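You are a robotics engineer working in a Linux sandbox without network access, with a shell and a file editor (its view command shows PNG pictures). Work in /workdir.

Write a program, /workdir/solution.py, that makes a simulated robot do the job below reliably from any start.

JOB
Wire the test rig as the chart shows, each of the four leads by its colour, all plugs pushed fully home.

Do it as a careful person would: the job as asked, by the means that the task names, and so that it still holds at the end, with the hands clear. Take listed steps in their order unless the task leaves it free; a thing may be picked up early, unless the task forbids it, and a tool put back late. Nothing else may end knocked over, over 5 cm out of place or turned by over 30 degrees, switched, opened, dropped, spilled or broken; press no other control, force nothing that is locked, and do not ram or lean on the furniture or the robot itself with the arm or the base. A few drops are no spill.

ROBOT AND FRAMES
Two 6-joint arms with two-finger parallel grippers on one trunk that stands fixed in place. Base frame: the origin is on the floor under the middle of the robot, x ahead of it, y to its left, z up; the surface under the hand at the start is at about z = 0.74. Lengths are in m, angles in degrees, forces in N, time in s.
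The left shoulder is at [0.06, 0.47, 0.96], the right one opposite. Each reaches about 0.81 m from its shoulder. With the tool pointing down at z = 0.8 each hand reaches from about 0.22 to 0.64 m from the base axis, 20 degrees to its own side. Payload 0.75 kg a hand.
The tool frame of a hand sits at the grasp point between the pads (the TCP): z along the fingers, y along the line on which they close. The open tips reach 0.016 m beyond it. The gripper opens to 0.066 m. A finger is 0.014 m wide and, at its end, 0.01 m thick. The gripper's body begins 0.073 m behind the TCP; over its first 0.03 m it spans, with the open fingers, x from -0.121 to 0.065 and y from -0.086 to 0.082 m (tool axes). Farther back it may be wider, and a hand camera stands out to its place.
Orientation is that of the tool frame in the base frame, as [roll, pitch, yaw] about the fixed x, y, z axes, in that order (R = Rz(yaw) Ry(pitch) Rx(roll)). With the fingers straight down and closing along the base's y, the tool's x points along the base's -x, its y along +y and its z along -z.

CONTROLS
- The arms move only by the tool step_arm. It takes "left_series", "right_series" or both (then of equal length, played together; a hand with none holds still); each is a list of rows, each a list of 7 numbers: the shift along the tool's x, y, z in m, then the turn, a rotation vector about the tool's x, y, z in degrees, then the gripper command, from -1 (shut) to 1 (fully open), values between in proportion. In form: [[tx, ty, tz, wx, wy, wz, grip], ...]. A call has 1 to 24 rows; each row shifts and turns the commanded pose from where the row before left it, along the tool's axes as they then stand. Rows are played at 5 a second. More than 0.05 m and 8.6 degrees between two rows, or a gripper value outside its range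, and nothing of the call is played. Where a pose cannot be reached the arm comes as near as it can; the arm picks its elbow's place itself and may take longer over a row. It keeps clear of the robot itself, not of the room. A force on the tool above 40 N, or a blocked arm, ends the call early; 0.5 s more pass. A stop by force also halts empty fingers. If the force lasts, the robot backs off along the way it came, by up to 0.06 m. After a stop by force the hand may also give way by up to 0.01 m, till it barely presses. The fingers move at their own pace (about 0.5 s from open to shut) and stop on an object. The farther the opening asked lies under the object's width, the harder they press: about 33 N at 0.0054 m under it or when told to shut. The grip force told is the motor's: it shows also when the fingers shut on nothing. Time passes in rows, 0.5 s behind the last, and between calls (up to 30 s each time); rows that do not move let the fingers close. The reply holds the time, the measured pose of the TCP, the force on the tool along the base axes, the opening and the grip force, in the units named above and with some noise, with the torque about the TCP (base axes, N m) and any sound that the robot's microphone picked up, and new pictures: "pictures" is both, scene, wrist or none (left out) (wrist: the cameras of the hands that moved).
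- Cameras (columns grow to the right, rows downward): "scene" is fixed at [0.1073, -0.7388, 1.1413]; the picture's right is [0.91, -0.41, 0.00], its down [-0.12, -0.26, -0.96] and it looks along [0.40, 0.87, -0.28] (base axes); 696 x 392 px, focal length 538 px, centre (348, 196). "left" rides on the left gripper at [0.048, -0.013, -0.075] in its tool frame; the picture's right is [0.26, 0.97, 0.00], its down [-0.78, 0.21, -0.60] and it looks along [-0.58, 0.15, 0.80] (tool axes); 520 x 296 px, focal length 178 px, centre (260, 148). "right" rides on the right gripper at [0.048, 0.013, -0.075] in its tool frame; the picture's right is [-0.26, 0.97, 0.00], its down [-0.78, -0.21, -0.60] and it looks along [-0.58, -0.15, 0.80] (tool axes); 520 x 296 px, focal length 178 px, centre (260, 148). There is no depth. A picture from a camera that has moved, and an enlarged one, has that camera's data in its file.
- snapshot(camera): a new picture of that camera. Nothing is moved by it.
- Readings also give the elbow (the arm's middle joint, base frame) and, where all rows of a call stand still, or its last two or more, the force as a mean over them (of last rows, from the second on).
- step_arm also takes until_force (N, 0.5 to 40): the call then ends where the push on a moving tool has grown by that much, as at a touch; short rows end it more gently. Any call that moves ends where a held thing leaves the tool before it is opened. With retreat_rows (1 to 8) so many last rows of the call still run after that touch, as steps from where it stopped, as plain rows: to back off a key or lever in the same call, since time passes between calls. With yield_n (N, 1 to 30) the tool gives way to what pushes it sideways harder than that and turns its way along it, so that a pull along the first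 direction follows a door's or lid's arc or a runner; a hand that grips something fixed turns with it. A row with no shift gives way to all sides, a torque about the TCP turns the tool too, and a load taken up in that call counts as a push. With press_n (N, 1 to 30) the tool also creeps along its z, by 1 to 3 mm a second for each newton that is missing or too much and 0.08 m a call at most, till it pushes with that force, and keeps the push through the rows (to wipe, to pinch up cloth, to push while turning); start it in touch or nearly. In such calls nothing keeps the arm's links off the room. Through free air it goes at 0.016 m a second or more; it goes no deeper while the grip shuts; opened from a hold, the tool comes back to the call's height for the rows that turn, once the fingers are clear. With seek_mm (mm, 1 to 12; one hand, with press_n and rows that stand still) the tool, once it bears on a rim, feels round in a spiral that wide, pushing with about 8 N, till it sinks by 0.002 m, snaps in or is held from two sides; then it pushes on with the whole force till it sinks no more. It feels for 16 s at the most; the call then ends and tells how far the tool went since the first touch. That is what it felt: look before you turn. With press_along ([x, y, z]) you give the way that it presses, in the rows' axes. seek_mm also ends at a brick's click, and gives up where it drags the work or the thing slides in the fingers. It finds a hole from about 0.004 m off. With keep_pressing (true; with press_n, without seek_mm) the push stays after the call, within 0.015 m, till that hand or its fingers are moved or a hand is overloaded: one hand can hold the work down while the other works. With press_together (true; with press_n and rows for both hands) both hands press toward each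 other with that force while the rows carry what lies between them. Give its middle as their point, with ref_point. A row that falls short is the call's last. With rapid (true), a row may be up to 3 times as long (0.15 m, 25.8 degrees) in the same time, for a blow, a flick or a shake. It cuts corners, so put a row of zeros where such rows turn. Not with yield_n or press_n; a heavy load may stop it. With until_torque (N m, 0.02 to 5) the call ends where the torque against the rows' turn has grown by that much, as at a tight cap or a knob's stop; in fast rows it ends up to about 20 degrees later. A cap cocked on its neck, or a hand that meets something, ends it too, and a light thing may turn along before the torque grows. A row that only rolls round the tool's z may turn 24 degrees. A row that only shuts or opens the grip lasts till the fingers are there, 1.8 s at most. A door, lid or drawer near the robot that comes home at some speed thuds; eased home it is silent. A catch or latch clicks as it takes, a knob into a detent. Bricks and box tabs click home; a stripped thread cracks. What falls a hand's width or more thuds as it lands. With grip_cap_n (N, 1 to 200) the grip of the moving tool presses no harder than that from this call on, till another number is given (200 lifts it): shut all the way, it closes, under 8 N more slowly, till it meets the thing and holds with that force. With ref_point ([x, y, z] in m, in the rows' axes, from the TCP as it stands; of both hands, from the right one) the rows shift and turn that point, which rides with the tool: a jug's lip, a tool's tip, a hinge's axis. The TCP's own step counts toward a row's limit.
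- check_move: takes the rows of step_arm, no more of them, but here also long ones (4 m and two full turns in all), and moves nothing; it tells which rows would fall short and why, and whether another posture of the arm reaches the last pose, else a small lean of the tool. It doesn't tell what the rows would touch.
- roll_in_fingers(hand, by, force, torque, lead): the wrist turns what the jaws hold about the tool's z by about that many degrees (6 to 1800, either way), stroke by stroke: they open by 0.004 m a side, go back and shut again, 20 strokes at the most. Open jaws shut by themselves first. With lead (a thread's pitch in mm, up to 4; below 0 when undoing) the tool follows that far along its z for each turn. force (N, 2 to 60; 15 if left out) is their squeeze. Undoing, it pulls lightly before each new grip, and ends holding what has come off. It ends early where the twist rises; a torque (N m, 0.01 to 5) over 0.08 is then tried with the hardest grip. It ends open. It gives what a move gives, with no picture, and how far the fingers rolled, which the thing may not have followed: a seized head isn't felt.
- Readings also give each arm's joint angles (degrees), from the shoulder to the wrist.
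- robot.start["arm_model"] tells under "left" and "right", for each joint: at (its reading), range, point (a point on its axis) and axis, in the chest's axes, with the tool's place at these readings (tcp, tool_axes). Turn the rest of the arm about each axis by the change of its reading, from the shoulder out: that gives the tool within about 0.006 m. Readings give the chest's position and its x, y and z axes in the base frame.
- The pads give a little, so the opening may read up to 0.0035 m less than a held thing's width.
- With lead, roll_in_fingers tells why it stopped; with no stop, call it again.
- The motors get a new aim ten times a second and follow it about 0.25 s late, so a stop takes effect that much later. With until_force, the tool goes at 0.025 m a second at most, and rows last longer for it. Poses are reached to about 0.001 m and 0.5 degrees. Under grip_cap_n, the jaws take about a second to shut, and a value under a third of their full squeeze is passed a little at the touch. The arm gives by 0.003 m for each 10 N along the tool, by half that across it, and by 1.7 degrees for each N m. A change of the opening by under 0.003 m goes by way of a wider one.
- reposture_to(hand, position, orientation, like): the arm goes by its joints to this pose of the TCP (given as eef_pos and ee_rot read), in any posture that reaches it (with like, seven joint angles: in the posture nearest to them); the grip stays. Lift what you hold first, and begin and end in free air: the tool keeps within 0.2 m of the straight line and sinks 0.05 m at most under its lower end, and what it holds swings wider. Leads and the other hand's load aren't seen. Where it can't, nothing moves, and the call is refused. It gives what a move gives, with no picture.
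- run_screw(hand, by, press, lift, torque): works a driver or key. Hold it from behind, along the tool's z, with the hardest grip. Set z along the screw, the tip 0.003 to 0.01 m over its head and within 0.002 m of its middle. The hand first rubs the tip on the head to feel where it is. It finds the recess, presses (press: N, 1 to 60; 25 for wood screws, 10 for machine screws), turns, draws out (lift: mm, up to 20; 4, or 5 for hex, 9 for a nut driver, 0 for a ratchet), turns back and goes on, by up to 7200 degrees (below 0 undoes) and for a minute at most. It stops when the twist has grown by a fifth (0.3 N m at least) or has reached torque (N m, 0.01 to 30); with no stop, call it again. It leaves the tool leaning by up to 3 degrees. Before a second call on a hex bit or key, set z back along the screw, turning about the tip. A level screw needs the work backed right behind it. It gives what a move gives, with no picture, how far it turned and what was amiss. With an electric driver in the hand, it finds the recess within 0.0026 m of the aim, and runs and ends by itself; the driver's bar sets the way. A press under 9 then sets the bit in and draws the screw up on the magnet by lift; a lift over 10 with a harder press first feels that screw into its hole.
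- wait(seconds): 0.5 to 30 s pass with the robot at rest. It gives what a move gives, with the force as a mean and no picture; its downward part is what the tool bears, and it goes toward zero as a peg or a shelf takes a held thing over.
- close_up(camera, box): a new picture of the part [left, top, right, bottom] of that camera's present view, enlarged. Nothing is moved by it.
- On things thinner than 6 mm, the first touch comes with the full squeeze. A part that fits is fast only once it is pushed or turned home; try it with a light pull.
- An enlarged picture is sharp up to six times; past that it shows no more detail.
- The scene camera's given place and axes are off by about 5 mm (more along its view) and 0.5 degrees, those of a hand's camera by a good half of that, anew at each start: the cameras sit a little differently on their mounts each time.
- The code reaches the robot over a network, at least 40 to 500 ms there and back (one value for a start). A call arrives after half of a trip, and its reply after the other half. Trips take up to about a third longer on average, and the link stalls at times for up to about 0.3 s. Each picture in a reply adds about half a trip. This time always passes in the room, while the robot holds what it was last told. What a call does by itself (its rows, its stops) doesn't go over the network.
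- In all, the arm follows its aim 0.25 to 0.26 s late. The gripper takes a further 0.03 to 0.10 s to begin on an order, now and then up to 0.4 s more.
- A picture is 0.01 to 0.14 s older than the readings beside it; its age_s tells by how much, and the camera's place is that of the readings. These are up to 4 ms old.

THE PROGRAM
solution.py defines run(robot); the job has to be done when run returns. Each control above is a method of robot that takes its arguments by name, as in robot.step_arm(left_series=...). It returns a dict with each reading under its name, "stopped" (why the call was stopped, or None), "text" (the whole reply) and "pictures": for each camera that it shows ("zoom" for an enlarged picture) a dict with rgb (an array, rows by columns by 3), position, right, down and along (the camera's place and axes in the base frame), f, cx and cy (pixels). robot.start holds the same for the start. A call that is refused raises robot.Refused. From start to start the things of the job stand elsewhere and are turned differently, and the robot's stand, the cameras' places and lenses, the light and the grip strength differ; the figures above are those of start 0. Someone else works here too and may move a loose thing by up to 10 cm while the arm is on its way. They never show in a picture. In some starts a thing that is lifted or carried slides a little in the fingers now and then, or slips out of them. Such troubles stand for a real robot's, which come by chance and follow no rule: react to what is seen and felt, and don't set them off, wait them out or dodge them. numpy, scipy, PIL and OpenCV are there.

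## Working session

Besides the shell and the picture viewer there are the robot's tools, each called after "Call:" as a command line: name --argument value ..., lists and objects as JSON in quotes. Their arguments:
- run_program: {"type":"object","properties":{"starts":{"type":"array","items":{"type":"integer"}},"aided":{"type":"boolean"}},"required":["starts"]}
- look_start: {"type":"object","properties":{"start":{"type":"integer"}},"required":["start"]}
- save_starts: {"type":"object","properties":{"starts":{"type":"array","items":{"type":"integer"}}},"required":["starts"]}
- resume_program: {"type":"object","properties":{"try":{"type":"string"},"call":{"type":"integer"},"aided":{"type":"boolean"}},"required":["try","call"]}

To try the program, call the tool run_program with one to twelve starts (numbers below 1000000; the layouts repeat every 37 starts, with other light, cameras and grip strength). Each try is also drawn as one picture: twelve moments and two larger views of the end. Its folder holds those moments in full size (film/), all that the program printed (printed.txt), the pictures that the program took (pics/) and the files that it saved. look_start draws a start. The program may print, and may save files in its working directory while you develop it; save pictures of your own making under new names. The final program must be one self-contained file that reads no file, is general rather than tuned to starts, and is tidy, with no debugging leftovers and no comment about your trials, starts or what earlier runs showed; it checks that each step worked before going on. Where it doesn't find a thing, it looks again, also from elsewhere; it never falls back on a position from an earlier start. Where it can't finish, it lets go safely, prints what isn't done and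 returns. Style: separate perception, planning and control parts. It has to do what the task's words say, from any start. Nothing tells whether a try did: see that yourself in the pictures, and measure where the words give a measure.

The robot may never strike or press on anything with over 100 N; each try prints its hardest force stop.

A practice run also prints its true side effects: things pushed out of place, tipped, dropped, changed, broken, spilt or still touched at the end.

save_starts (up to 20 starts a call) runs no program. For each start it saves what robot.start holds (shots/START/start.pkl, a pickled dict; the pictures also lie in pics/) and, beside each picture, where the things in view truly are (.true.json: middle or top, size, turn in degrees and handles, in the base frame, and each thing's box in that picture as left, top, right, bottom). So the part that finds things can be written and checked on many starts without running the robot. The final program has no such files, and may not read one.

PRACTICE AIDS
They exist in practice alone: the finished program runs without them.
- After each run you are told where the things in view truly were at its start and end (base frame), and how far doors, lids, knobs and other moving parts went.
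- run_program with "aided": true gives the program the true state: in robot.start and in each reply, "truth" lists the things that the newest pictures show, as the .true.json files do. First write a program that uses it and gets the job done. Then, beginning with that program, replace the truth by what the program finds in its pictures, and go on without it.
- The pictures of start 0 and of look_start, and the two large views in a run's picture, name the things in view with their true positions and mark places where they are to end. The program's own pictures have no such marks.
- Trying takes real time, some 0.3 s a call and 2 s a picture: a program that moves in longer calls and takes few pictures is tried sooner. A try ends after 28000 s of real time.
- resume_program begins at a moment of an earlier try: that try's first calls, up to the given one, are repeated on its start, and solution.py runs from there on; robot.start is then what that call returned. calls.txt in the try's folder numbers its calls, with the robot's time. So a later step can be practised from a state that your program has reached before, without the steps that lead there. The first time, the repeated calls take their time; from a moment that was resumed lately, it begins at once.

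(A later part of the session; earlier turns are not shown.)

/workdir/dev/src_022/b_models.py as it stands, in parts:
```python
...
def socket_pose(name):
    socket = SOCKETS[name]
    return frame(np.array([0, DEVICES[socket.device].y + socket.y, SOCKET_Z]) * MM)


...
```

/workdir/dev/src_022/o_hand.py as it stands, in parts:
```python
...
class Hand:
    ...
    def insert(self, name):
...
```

```bash
cd /workdir; cat > dev/t13.py <<'E'
import sys,glob,re,numpy as np
sys.path.insert(0,'/workdir/dev'); import sol_022 as S
for d in sorted(glob.glob(f'/workdir/runs/{sys.argv[1]}*')):
    L=open(d+'/trace.txt').read().split('\n')
    for i,l in enumerate(L):
        if '> glide' in l and l.endswith('0.0025'):
            name=re.search(r'(left|right) (.*) \[',l).group(2); y0=S.socket_pose(name)[1,3]*1e3; j=i+1; seq=[]
            while ' tip(' in L[j]:
                p=[float(x) for x in re.search(r'tip\((.*?) ',L[j]).group(1).split(',')]; F=[float(x) for x in re.search(r'F \[(.*?)\]',L[j]).group(1).split()]
                seq.append((p[0],p[1]-y0,p[2]-40,F[0])); j+=1
            k=j
            while '= push_home' not in L[k]: k+=1
            best=-9; st=0; cut=None
            for n,s in enumerate(seq):
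                st=st+1 if s[0]>-1 and s[0]<best+.3 else 0; best=max(best,s[0])
                if st>1 and cut is None: cut=n
            if cut is not None and cut<len(seq)-1 or L[k].endswith('False') and seq[-1][0]<2: print(d[-11:],name[-6:],L[k].split()[-1],' '.join(('|' if n==cut else '')+'(%.1f %.1f %.1f)'%s[:3] for n,s in enumerate(seq) if s[0]>-2.5))
E
python dev/t13.py '02[12]'
```

```text
021_start11 TER IN True (-2.0 1.1 1.2) (-1.4 0.6 0.6) (0.1 1.7 1.0) (0.3 -0.1 0.1) |(0.4 0.5 0.6) (1.7 0.8 0.9) (1.3 1.0 0.8) (1.6 0.9 0.9) (1.7 0.3 -0.1) (1.4 1.2 0.6) (2.7 0.6 -0.3)
021_start16 TER IN True (-1.3 0.9 1.1) (-0.1 2.4 1.3) (-0.5 1.3 1.0) |(-0.6 1.2 -0.1) (-0.4 1.0 0.0) (-0.5 0.7 0.0) (-0.2 -0.6 0.5) (1.0 -0.1 0.6) (2.0 -0.1 0.1)
021_start22 TER IN True (-1.7 -0.6 0.5) (-0.4 -1.4 0.8) (-0.7 -1.5 0.1) (-0.0 -1.0 0.0) (-0.1 -1.3 0.4) |(-0.3 -1.4 0.3) (-0.6 -1.7 -0.3) (-0.5 -1.1 -0.3) (-0.3 -1.0 -0.2) (0.1 0.4 0.0) (0.4 0.0 0.6) (2.1 0.4 0.2) (2.8 -0.2 0.7)
021_start22 ER OUT True (-2.2 -0.2 1.5) (-0.5 0.2 1.2) (0.7 0.0 -0.8) (1.0 0.4 -1.3) (1.3 1.0 -0.9) (1.6 1.9 -0.9) (1.0 1.4 -1.8) |(1.1 1.5 -1.2) (1.1 1.8 -1.2) (3.4 -1.1 -0.5)
021_start30 ER OUT True (-2.3 0.7 -0.3) (-1.9 1.5 1.0) (-1.2 0.5 -0.2) (-0.0 0.6 -0.7) (0.5 1.5 0.6) (0.6 0.6 -0.6) (1.8 0.8 0.0) (1.6 1.0 -0.7) |(1.8 1.3 -0.1) (2.1 1.2 0.2) (2.7 0.9 0.3)
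021_start30 E PORT True (-1.8 0.6 1.4) (-1.1 -0.5 -0.5) (-0.2 -0.5 -1.2) (0.6 0.5 -0.3) (1.4 1.2 0.0) (1.2 0.9 -1.1) |(1.1 0.6 -1.2) (1.5 0.6 -1.0) (1.7 1.1 -0.5) (2.1 0.9 -0.3) (2.1 0.6 -1.2) (3.4 0.2 -0.9)
021_start30 TER IN True (-1.7 1.4 1.5) (0.5 -1.3 2.3) (0.7 -0.5 1.9) |(0.1 -0.2 1.0) (1.2 -0.7 -0.1) (2.1 -1.2 -0.5) (2.0 -1.6 -0.5) (2.2 -0.7 -1.1) (2.5 -0.6 -1.0) (3.1 0.0 -0.7)
021_start30  JIG + False (-1.3 -1.6 1.1) (-1.4 1.2 0.0) (-1.4 0.7 -0.3) (2.0 0.4 1.1) (0.8 -1.3 -0.1) |(1.7 0.4 -0.8) (1.9 1.1 -1.2) (4.6 0.1 -1.2)
021_start32  JIG + True (-1.9 -0.3 1.4) (0.3 0.0 1.6) (-0.3 1.2 -0.8) |(-0.1 0.2 -1.3) (0.7 0.4 -0.9) (1.8 -0.4 -0.5) (4.2 0.0 -0.1)
021_start32 E PORT True (-2.4 0.7 3.7) (-1.2 -0.3 -0.3) (0.3 0.4 -0.1) (0.8 1.2 1.0) (1.4 0.3 0.5) (1.0 1.4 0.4) (1.7 0.7 0.4) (1.7 0.8 0.3) |(1.7 1.2 -0.2) (1.4 1.2 -0.3) (1.9 0.6 -0.4) (2.1 0.4 -1.3) (3.1 0.4 -0.8)
/021_start8 E PORT True (-0.9 0.1 0.5) (-0.0 0.6 0.0) (0.8 1.2 0.7) (0.7 0.8 -0.1) |(0.7 1.2 0.2) (1.1 1.4 0.6) (2.7 0.5 0.4)
/021_start8 TER IN True (-1.9 -0.2 1.8) (-0.1 -0.6 0.0) (0.7 1.1 0.1) (0.7 1.9 0.1) |(0.7 1.1 0.1) (1.3 0.1 -0.9) (1.3 0.1 -0.9) (1.5 0.3 -0.4) (1.8 0.3 -0.8) (1.8 0.3 -0.8) (2.1 0.7 -0.7)
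/022_start0 E PORT False (-0.1 -1.1 2.1) (-0.6 -0.2 0.8) (0.2 1.1 -0.8) (0.7 1.8 -0.5) (0.5 0.7 -1.2) (1.1 0.2 -1.6) (0.8 0.3 -1.8) |(0.9 0.0 -2.4) (0.8 0.6 -2.2) (0.8 0.9 -2.2)
/022_start0 E PORT True (-1.9 0.8 0.0) (-0.6 0.2 0.0) (-0.2 0.4 0.0) (1.3 0.5 0.2) (1.0 0.4 -0.1) |(1.3 0.2 -0.4) (2.6 -0.3 -1.6)
/022_start0 TER IN True (-0.9 -1.2 0.9) (-0.5 0.5 0.7) (0.4 0.5 0.7) (0.6 1.8 0.2) (0.9 0.9 -0.3) (1.1 0.8 -0.1) |(1.4 1.3 0.4) (1.4 0.9 0.4) (1.4 0.9 0.4) (1.3 -1.0 0.4) (0.9 -1.0 0.1) (1.8 -0.3 0.6) (2.3 -0.4 -1.0) (2.1 -0.5 -1.5) (2.9 0.2 -0.6)
/022_start0  JIG - True (-2.1 0.1 -0.5) (0.8 -0.3 1.0) (0.4 -0.2 -0.1) |(0.6 -0.4 -1.7) (1.5 -0.9 -1.1) (1.5 -0.4 -1.4) (3.3 0.4 -0.4)
/022_start0 LY USB True (0.8 -2.0 2.9) (-0.1 1.4 -1.2) |(0.7 -0.4 -0.3) (1.1 -0.3 0.3) (1.9 -0.8 0.2) (2.2 -0.8 0.3) (2.5 -0.6 0.1)
022_start12 E PORT True (-0.8 1.3 2.0) (-0.3 1.3 1.2) (0.2 0.2 0.6) (0.3 -0.2 0.6) (1.0 0.4 0.4) (1.2 1.1 0.8) |(1.3 1.0 -1.1) (1.3 1.0 -1.5) (1.3 1.0 -1.5) (2.1 0.5 -1.3) (2.9 0.2 -1.3)
022_start12 PPLY + True (-0.7 -1.8 1.8) (-0.4 -1.6 1.3) |(-0.3 -2.0 1.3) (0.3 1.0 -1.0) (1.0 0.9 -0.8) (1.9 1.1 -0.8) (2.6 0.3 -1.3)
022_start12  JIG - True (-1.0 -0.7 1.5) (-0.5 -0.4 -0.8) (2.2 0.2 0.4) (1.5 0.0 -0.8) |(2.4 1.1 -1.4) (4.0 0.2 -0.6)
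022_start12 PPLY - True (-2.3 0.6 -1.4) (-0.7 -0.9 2.1) (1.1 0.3 3.1) (-0.4 0.1 -0.2) |(0.8 -0.7 -0.7) (3.0 -0.6 -0.1)
022_start12 ER OUT True (-1.2 1.5 2.0) (0.1 0.4 0.5) (0.9 1.0 1.3) (0.4 0.4 -0.6) |(1.0 0.6 -0.4) (2.7 0.4 0.1)
022_start17 LY USB True (-1.8 -2.8 4.4) (-0.7 -0.4 0.9) (-0.3 -1.0 1.5) (0.1 -0.4 0.4) (0.3 -0.5 0.4) (1.5 -1.2 1.5) (1.5 -0.9 0.6) |(1.4 -0.5 0.5) (2.0 -0.4 0.8) (1.8 -0.5 0.7) (1.8 -0.1 -0.7) (3.0 -0.8 -1.4)
022_start17 TER IN True (-1.5 0.8 0.5) (-0.6 0.8 1.5) (-1.1 1.0 0.8) (-1.3 1.1 0.7) (-0.5 0.2 0.7) |(-0.4 0.8 1.3) (-0.2 0.5 0.3) (0.7 1.1 0.4) (0.7 1.1 0.4) (1.5 0.8 1.1) (1.5 0.4 0.2) (1.9 0.8 -0.7) (1.7 1.0 -1.0) (2.3 0.4 -1.2) (2.4 0.5 -0.9) (3.3 0.2 -0.7)
022_start17 ER OUT True (-2.0 -1.2 -0.5) (0.3 2.0 1.0) (0.9 1.0 0.1) (1.1 0.7 0.4) |(1.1 0.8 0.3) (0.8 0.8 -0.4) (1.3 -0.1 -0.7) (2.8 1.3 -0.2)
022_start17 E PORT True (-2.2 1.1 1.8) (-1.9 1.4 1.4) (-0.5 0.2 1.6) (0.2 -0.7 0.5) (0.8 0.7 0.8) (0.7 1.1 0.2) |(0.9 0.5 0.0) (1.2 1.1 0.4) (1.6 0.9 -0.2) (2.4 0.6 0.0) (2.7 0.0 -0.9)
022_start18 TER IN True (-2.3 -0.5 1.5) (-0.4 0.6 0.7) (-0.3 1.3 0.2) (0.8 0.5 0.1) (0.8 0.5 0.1) |(1.0 0.6 0.1) (0.7 0.9 -0.6)
022_start18 ER OUT True (-1.8 1.9 1.1) (-2.0 -0.2 0.6) (0.3 1.2 0.8) (0.8 0.8 -0.7) (1.0 0.7 -0.6) |(0.6 0.9 -0.8) (0.9 0.3 -1.1) (2.3 -0.1 -0.3) (3.9 -0.2 0.2)
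022_start18 E PORT True (-1.5 -0.2 2.6) (-1.5 -0.4 0.6) (0.5 0.6 -0.4) (0.0 1.0 -0.8) |(0.7 0.1 -1.0) (1.3 0.2 -0.4) (2.2 0.2 -0.5) (2.9 -0.3 -0.9)
022_start19 E PORT True (-0.8 1.1 0.9) (-0.8 1.0 0.9) (-0.5 -0.6 -0.1) (1.0 1.3 1.0) (1.4 0.9 1.1) (1.0 0.4 0.5) |(1.0 0.8 -0.1) (1.3 1.3 -1.6) (2.3 0.6 -1.3) (3.3 1.0 -1.1)
022_start19  JIG - True (-1.7 2.0 0.9) (0.2 -1.4 1.0) (1.4 -0.5 1.0) (1.0 -0.1 -0.1) |(0.9 0.7 -2.3) (1.3 0.6 -2.2) (3.4 1.1 -1.4)
022_start19  JIG + True (-2.2 -0.2 1.1) (-2.0 -0.5 -0.1) (1.1 0.0 1.7) (1.1 -0.2 0.7) |(0.7 0.5 -0.9) (1.2 0.5 -1.5) (4.8 0.4 -0.8)
022_start19 TER IN True (-2.3 -0.3 0.9) (-1.0 -0.9 0.7) (-1.0 -0.9 0.7) (-0.5 -1.2 0.0) (0.6 -0.8 0.6) (0.7 -1.2 0.7) (1.3 -0.9 0.8) (1.1 -1.2 1.0) |(0.9 -1.0 -0.1) (0.9 -0.9 -0.1) (0.9 -0.9 -0.1) (1.4 -0.5 0.4) (3.0 -0.7 -0.1)
/022_start2 E PORT True (0.1 -0.7 2.0) (0.4 -0.6 0.2) (0.4 -0.2 -0.2) (1.2 0.9 0.2) (1.7 0.8 -1.4) (1.4 0.5 -1.5) |(1.7 0.3 -1.7) (2.5 0.5 -1.3)
/022_start2  JIG + True (-1.6 0.5 -0.2) (1.0 1.5 0.8) (0.4 -0.7 0.1) |(0.8 -0.9 -0.8) (1.0 -0.4 -1.3) (2.2 0.3 -0.4) (5.6 0.7 -0.1)
/022_start2 TER IN True (-1.5 2.7 3.3) (-2.1 -0.5 -0.1) (-1.1 0.4 -0.1) (-0.4 0.8 -1.6) (-0.7 1.3 -2.7) |(-0.3 1.3 -2.3) (0.0 1.1 -2.0) (-0.1 0.9 -2.5) (-0.0 1.0 -2.0) (1.0 0.6 -2.5) (1.5 0.6 -2.4)
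/022_start2 ER OUT True (-1.7 -0.1 2.2) (0.4 0.6 0.9) (0.7 1.1 -0.1) (1.4 0.3 -0.1) (1.5 0.4 -0.5) |(1.7 0.5 0.0) (1.4 0.9 -1.1) (2.7 0.6 -0.6)
022_start21 E PORT True (-2.0 0.9 1.8) (-1.6 0.6 0.6) (-1.2 0.5 1.0) (-0.7 1.1 1.1) (0.2 0.1 0.6) (0.2 0.7 0.8) (1.1 1.0 1.3) (1.3 1.4 0.6) (1.6 1.0 0.3) (2.5 0.6 1.0) (2.1 0.6 0.6) |(1.7 0.7 0.0) (2.4 1.3 0.1) (2.4 0.6 -1.3) (3.1 0.9 -0.5)
022_start24 E PORT True (-1.6 -1.0 -0.5) (-0.9 0.7 1.0) (-0.1 1.6 0.5) (-0.6 1.4 0.0) |(-0.9 1.3 -0.5) (-0.7 1.2 -0.4) (-0.7 1.1 -0.4) (-0.2 0.3 -0.4) (-0.5 0.0 -0.7) (2.5 -0.8 0.2) (2.8 -1.8 -0.7)
022_start24  JIG + False (-1.2 -1.5 1.8) (-1.1 -1.8 0.6) (-1.0 -0.1 0.1) (-0.4 1.4 -1.3) (-0.1 1.9 -1.8) (0.8 1.6 -1.2) (0.3 0.7 -2.1) |(0.2 0.2 -3.2)
022_start24  JIG + True (-0.6 0.8 1.4) (0.6 -0.6 0.7) (0.8 -0.3 -0.7) |(1.0 -0.3 -1.3) (4.2 -0.1 0.0)
022_start24 TER IN True (-0.9 0.9 3.6) (-0.9 0.4 2.5) |(-0.9 0.4 0.9) (-0.8 0.8 1.0) (-0.4 1.5 1.1) (-0.6 1.0 -0.2) (0.4 0.4 0.3) (0.1 1.1 0.4)
022_start24 ER OUT False (-1.9 -0.8 1.5) (-1.3 1.0 0.9) (0.4 -0.5 -0.8) (0.5 -0.1 -1.1) |(-0.0 0.7 -1.0) (0.0 0.4 -1.9)
022_start32 TER IN True (-1.7 -1.4 1.3) (-1.0 -2.5 2.1) (-1.4 -1.9 0.9) (-1.2 -1.8 1.1) (-1.6 -0.3 0.8) (-1.2 0.1 0.7) (-0.0 -0.7 0.7) (1.2 -0.7 1.1) (1.2 -1.1 1.0) |(1.4 -1.5 1.1) (1.5 -0.8 -0.1) (2.0 -0.5 0.2) (1.6 -1.1 0.3) (2.0 -0.3 -1.0) (2.9 -0.2 -0.5)
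022_start32 E PORT False (-2.0 1.1 3.4) (-2.3 1.2 1.4) (-1.1 -1.4 -0.4) (0.1 -1.6 -0.5) (1.4 -0.9 0.2) (1.8 0.4 -0.2) (2.3 1.6 0.2) (2.3 1.5 0.4) |(2.2 1.8 -0.1) (2.2 1.4 -0.2) (2.4 1.5 0.3) (2.9 1.3 -2.2)
022_start32 ER OUT True (-0.8 -0.5 3.5) (-1.5 0.1 -0.3) (-0.6 -0.9 0.0) (-0.1 1.0 -0.5) (0.7 0.7 -1.3) (1.6 -0.8 -0.8) (1.6 -0.8 -0.8) |(1.5 -1.0 -0.4) (2.0 -0.7 -0.2) (2.0 -0.4 -1.2) (2.1 -0.2 -1.2) (3.4 -0.3 -0.9)
/022_start4 LY USB True (-1.9 0.7 2.7) (-2.3 -0.3 -0.1) (-0.8 -1.1 0.9) (-0.8 -0.4 0.9) (-0.5 -0.2 0.5) (0.8 -0.4 1.0) (1.5 -1.3 -0.5) (1.7 -0.4 -1.6) |(1.3 -0.2 -1.4) (1.9 -0.1 -1.6) (3.1 -0.1 -1.4)
/022_start4 TER IN True (-2.3 1.2 2.7) (-1.5 1.6 1.8) (-2.1 -0.5 0.8) (-0.9 0.6 1.3) (0.5 0.5 0.6) (0.2 0.6 0.4) |(0.4 1.5 1.0) (1.0 0.9 0.8) (0.7 0.8 0.1)
/022_start4 E PORT True (-2.4 -1.0 1.9) (-1.7 -0.3 1.0) (0.7 2.2 -0.4) (0.9 1.2 -0.2) |(0.4 1.1 -0.4) (1.2 0.7 -0.3) (1.5 0.9 -0.2) (1.7 1.2 -0.1) (2.2 0.4 -0.1) (2.1 -0.2 -1.4) (2.9 -0.6 -1.3)
/022_start7 PPLY - True (-0.7 1.0 1.0) (1.4 -0.3 0.7) (-0.2 0.2 -1.0) |(1.2 0.6 -0.8) (2.0 0.4 -0.3) (2.7 0.0 -0.8)
/022_start9 TER IN True (-1.5 0.3 2.9) (-1.0 1.8 3.3) (-0.6 1.3 -1.2) (0.1 1.0 -0.8) (0.2 0.6 -1.7) |(0.4 0.7 -1.2) (0.4 0.7 -1.2) (0.9 0.1 -1.4) (0.6 0.0 -1.6) (0.9 -0.1 -1.3) (2.2 0.4 -1.2) (3.7 0.3 -1.2)
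/022_start9  JIG - False (-1.5 0.6 1.2) (0.4 0.1 0.8) (-0.4 0.2 -2.0) |(-0.4 1.1 -3.0) (0.3 1.1 -2.2) (0.7 0.6 -2.2)
```

```bash
cd /workdir; ls dev dev/src dev/sets; wc -l dev/src/*.py; cat /tmp/dump.log | tail -20
```

```text
dev:
__pycache__
ba0.pkl
ba0.py
ba1.pkl
ba1.py
ba2.pkl
ba2.py
ba3.pkl
ba3.py
build.py
dump.py
ed.py
exp.py
fing.py
fing2.py
fing3.py
grid.py
ins.py
kit.py
lay.py
mk.py
mont.py
ov.py
pk.py
plot.py
replay.py
rigs.pkl
sets
sets.py
show.py
slack.py
sol.py
sol_022.py
src
src_014
src_018
src_022
stats.py
stiff.py
t1.py
t10.py
t11.py
t12.py
t13.py
t2.py
t3.py
t4.py
t5.py
t6.py
t7.py
t8.py
t9.py
tracer.py
viz.py
xp.py

dev/sets:
018_start0.pkl
018_start2.pkl
022_start2.pkl

dev/src:
a_geometry.py
b_models.py
c_fit.py
d_silhouette.py
e_plugs.py
k_kinematics.py
l_plan.py
m_arm.py
n_eye.py
o_hand.py
z_job.py
   88 dev/src/a_geometry.py
  160 dev/src/b_models.py
  145 dev/src/c_fit.py
   89 dev/src/d_silhouette.py
  162 dev/src/e_plugs.py
  117 dev/src/k_kinematics.py
  164 dev/src/l_plan.py
  146 dev/src/m_arm.py
   82 dev/src/n_eye.py
  183 dev/src/o_hand.py
  189 dev/src/z_job.py
 1525 total
All eight plugs are home.
18
```

```bash
cd /workdir/dev/src; cat a_geometry.py b_models.py
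```

```text
"""Wire the test rig: pick up each plug, steer it to its socket by sight and push it home.

Parts: geometry, models of the things, perception, planning, control, and the job itself.
Lengths are in metres and angles in radians unless a name or comment says otherwise.
"""
from collections import Counter, namedtuple

import cv2
import numpy as np
from scipy.spatial.transform import Rotation

MM = 1e-3
DEG = np.pi / 180
HANDS = ("left", "right")


# ======================================================================================
# Geometry
# ======================================================================================

def turn(vector):
    """Rotation matrix of a rotation vector."""
    return cv2.Rodrigues(np.array(vector, float))[0]


def turn_vector(matrix):
    return Rotation.from_matrix(matrix[:3, :3]).as_rotvec()


def frame(position=(0, 0, 0), rotation=np.eye(3)):
    pose = np.eye(4)
    pose[:3, :3], pose[:3, 3] = rotation, position
    return pose


def square_frame(position, rotation):
    """A frame whose axes are put exactly at right angles."""
    return frame(position, Rotation.from_matrix(rotation).as_matrix())


def inverse(pose):
    return frame(-pose[:3, :3].T @ pose[:3, 3], pose[:3, :3].T)


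def carry(pose, points):
    """Points given in a frame, expressed in that frame's parent."""
    return np.asarray(points) @ pose[:3, :3].T + pose[:3, 3]


def nudge(step):
    """Frame of a six-vector: shift, then rotation vector."""
    return frame(step[:3], turn(step[3:]))


def gap(target, pose):
    """Six-vector from a pose to a target, along the parent's axes."""
    return np.r_[target[:3, 3] - pose[:3, 3], turn_vector(target[:3, :3] @ pose[:3, :3].T)]


def moved(pose, step):
    """A pose shifted and turned about its own origin, along the parent's axes."""
    step = np.r_[step, 0, 0, 0]
    return frame(pose[:3, 3] + step[:3], turn(step[3:6]) @ pose[:3, :3])


def flat(x, y, z, yaw):
    return frame((x, y, z), turn((0, 0, yaw)))


def heading(pose):
    return np.arctan2(pose[1, 0], pose[0, 0])


def wrap(angle):
    return (angle + np.pi) % (2 * np.pi) - np.pi


def unit(vectors):
    return vectors / (np.linalg.norm(vectors, axis=-1, keepdims=True) + 1e-12)


def spread(mm, degrees):
    """Six-vector of standard deviations."""
    return np.r_[np.broadcast_to(mm, 3) * MM, np.broadcast_to(degrees, 3) * DEG]


def grid(*axes):
    return np.stack(np.meshgrid(*axes, indexing="ij"), -1).reshape(-1, len(axes))
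# ======================================================================================
# Models of the things (sizes in mm)
# ======================================================================================

# The rig's frame lies on the bench under the middle of the supply's front: x into the
# devices, y to the left, z up. A plug's frame lies in its shoulder, x along its nose.
BENCH_Z = 0.74
SOCKET_Z = 40
Device = namedtuple("Device", "y width height depth")
DEVICES = {"jig": Device(145, 84, 56, 99), "supply": Device(0, 130, 66, 127),
           "meter": Device(-146, 84, 56, 65), "phone": Device(-275, 64, 45, 139)}
Socket = namedtuple("Socket", "device y kind")
SOCKETS = {"BOOT JIG +": Socket("jig", 20, "banana"), "BOOT JIG -": Socket("jig", -20, "banana"),
           "DC SUPPLY +": Socket("supply", 44, "banana"), "DC SUPPLY -": Socket("supply", 4, "banana"),
           "DC SUPPLY USB": Socket("supply", -40, "wide"), "METER IN": Socket("meter", 20, "narrow"),
           "METER OUT": Socket("meter", -20, "wide"), "PHONE PORT": Socket("phone", 0, "narrow")}
CHART = {"red": ("BOOT JIG +", "DC SUPPLY +"), "black": ("BOOT JIG -", "DC SUPPLY -"),
         "white": ("DC SUPPLY USB", "METER IN"), "orange": ("METER OUT", "PHONE PORT")}
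COLOUR_OF = {name: colour for colour, names in CHART.items() for name in names}

DEVICE_SOLIDS = [grid([0, depth], [y - width / 2, y + width / 2], [0, height]) * MM
                 for y, width, height, depth in DEVICES.values()]

# Printed strokes under a socket, by the last word of its name: y0, z0, y1, z1.
STROKES = {
    "+": [(0, 20.5, 0, 23), (0, 26, 0, 28.5), (1.5, 24.5, 4, 24.5), (-1.5, 24.5, -4, 24.5)],
    "-": [(-4.8, 23.8, 4.8, 23.8)],
    "USB": [(12.2, 22, 12.2, 28), (6.2, 22, 6.2, 28), (-6, 20, -6, 28), (10.3, 20.1, 8.1, 20.1),
            (1.5, 27.7, -1.5, 27.7), (1.5, 20.2, -1.5, 20.2), (-7.5, 27.7, -10, 27.7), (-7.5, 20.2, -10, 20.2)],
    "IN": [(5.1, 19.5, 5.1, 28), (1.4, 19.5, 1.4, 24), (-5, 23.5, -5, 28), (0.2, 27, -3.8, 20.5)],
    "OUT": [(12.4, 22, 12.4, 25.5), (5.4, 22, 5.4, 25.5), (2.2, 22, 2.2, 28), (-3.8, 22, -3.8, 26),
            (-9.5, 19.5, -9.5, 26), (10, 27.6, 8, 27.6), (10, 19.8, 8, 19.8), (0.3, 19.8, -1.9, 19.8),
            (-6.5, 27.4, -8, 27.4), (-11, 27.4, -13, 27.4)],
    "PORT": []}
OUTLINES = {"wide": (14.0, 6.35), "narrow": (10.2, 4.35)}
RING_RADII = (7.7, 2.8)

Shape = namedtuple("Shape", "length width height corner nose nose_width nose_height")
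SHAPES = {"wide": Shape(26.1, 16.1, 8.05, 2.4, 9, 12, 4.5), "narrow": Shape(24.3, 12.25, 6.65, 2.4, 6.5, 8.2, 2.6),
          "banana": Shape(28, 9.3, 9.3, 2.7, 15, 3.7, 3.7)}
SLEEVE = 8

# Marks are points on edges and printed lines. Across an edge the colour, weighted by
# `tint`, rises toward `side`; a line of the given `width` stands out by that colour.
# With the tint ANY every change of colour counts.
Marks = namedtuple("Marks", "point along side tint width")
BRIGHT, METAL, ANY = (0.3, 0.35, 0.35), (0, -0.5, -0.5), (0, 0, 0)


def pick(marks, chosen):
    return Marks(*(column[chosen] for column in marks))


def joined(parts):
    return Marks(*(np.concatenate(column) for column in zip(*parts)))


def edge(start, end, side, tint=BRIGHT, width=0.0, pitch=3.0):
    start, end = np.array(start, float), np.array(end, float)
    count = max(2, int(np.linalg.norm(end - start) / pitch))
    share = (np.arange(count)[:, None] + 0.5) / count
    return Marks((start + share * (end - start)) * MM,
                 *(np.tile(np.array(v, float), (count, 1)) for v in (unit(end - start), side, tint)),
                 np.full(count, width * MM))


def stroke(y0, z0, y1, z1, width):
    return edge((0, y0, z0), (0, y1, z1), unit(np.array([0, z0 - z1, y1 - y0], float)), width=width, pitch=1.5)


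def socket_pose(name):
    socket = SOCKETS[name]
    return frame(np.array([0, DEVICES[socket.device].y + socket.y, SOCKET_Z]) * MM)


def socket_marks(name):
    y, kind = socket_pose(name)[1, 3] / MM, SOCKETS[name].kind
    parts = [stroke(y + y0, z0, y + y1, z1, 2.1) for y0, z0, y1, z1 in STROKES[name.split()[-1]]]
    if kind == "banana":
        for radius in RING_RADII:
            ends = np.linspace(0, 2 * np.pi, int(3 + 2 * radius))
            ys, zs = y + 1.01 * radius * np.cos(ends), SOCKET_Z + 1.01 * radius * np.sin(ends)
            parts += [stroke(ys[i], zs[i], ys[i + 1], zs[i + 1], 0.8) for i in range(len(ends) - 1)]
    else:
        w, h = np.array(OUTLINES[kind]) / 2
        for sign in (-1, 1):
            parts.append(stroke(y - w + 1, SOCKET_Z + sign * h, y + w - 1, SOCKET_Z + sign * h, 0.8))
            parts.append(stroke(y + sign * w, SOCKET_Z - h + 1, y + sign * w, SOCKET_Z + h - 1, 0.8))
    return parts


def device_marks(name):
    y, width, height, _ = DEVICES[name]
    if name == "phone":
        pink = (-0.8, 0.8, 0)
        parts = [edge((1.5, y - 25, 44.8), (1.5, y + 25, 44.8), (0, 0, 1), pink),
                 edge((0.6, y - 25, 35.6), (0.6, y + 25, 35.6), (0, 0, -1), pink),
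                 edge((0.7, y - 25, 3.2), (0.7, y + 25, 3.2), (0, 0, -1))]
        for sign in (-1, 1):
            parts += [edge((1, y + sign * 25.5, 4), (1, y + sign * 25.5, 30), (0, sign, 0)),
                      edge((6, y + sign * 28, 0), (6, y + sign * 45, 0), (0, 0, -1), (-0.5, 1, 0))]
        return parts
    tint = {"jig": (0, 0.3, 0.7), "supply": BRIGHT, "meter": (0.4, 0.6, 0)}[name]
    left, right = y + width / 2, y - width / 2
    return [edge((0, left, height), (0, right, height), (0, 0, 1), tint),
            edge((0, left, 0), (0, right, 0), (0, 0, -1)),
            edge((0, left, 0), (0, left, height), (0, 1, 0), tint),
            edge((0, right, 0), (0, right, height), (0, -1, 0), tint)]


def rig_marks(devices=tuple(DEVICES)):
    return joined([part for name in devices for part in device_marks(name)]
                  + [part for name, socket in SOCKETS.items() if socket.device in devices
                     for part in socket_marks(name)])


RIG_MARKS = rig_marks()

# Colour weights that rise from a lead's colour to the mat, its shadows and the dark panels.
TINTS = {"red": (-0.8, 0.8, 0), "orange": (-0.6, 0.1, 0.6), "white": (-1, 1.2, -0.6), "black": (0.1, 0.6, 0.1)}
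MAT = np.array([160.0, 195.0, 168.0])


def section(x, width, height, corner, facets=1):
    """Corners of a cross-section: a rectangle whose corners are cut in so many facets."""
    angles = np.linspace(0, np.pi / 2, facets + 1)
    quarter = np.array([width, height]) / 2 + corner * (np.c_[np.cos(angles), np.sin(angles)] - 1)
    return np.array([(x, sy * y, sz * z) for sy in (-1, 1) for sz in (-1, 1) for y, z in quarter]) * MM


def plug_solids(kind):
    """Corners of a plug's body, nose and cable sleeve."""
    length, width, height, corner, nose, nose_width, nose_height = SHAPES[kind]
    facets, nose_corner = (1, 1.1) if kind == "banana" else (2, 0.1)
    return (np.r_[section(-length + 0.15, width, height, corner, facets), section(-0.15, width, height, corner, facets)],
            np.r_[section(0, nose_width, nose_height, nose_corner), section(nose - 1.4, nose_width, nose_height, nose_corner),
                  section(nose, nose_width - 1.3, nose_height - 1.3, 0.6 * nose_corner)],
            np.r_[section(-length, 5.6, 5.6, 2.8, 2), section(-length - SLEEVE, 4.6, 4.6, 2.3, 2)])


PLUG_SOLIDS = {kind: plug_solids(kind) for kind in SHAPES}


def obstacles(plugged):
    """The devices, and the plugs that sit in these sockets."""
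    return DEVICE_SOLIDS + [carry(socket_pose(name), np.concatenate(PLUG_SOLIDS[SOCKETS[name].kind]))
                            for name in plugged]


# A finger as convex solids in the tool's frame, y counted outward from its gripping edge.
FINGER = [np.array(corners) * MM for corners in (
    [(-1.6, 0, 15.3), (8.9, 0, 15.3), (-30.6, 8.3, -60), (-30.6, 25, -60), (15.6, 4.4, -25), (15.6, 21.7, -25)],
    [(x, y, z) for y in (7, 27.5)
     for x, z in ((22, -58), (27, -52), (27, -46), (22, -40), (17, -39), (-7, -35), (-7, -65))],
    [(x, y, z) for x, z, outer in ((25, -70, 23.5), (17, -49, 27.5), (-17, -70, 23.5)) for y in (8, outer)])]
FINGERTIP = grid([-7, 7], [0, 10], [-10, 16]) * MM


def finger_solids(opening, parts=FINGER):
    return [(corners + (0, opening / 2, 0)) * (1, side, 1) for corners in parts for side in (1, -1)]
```

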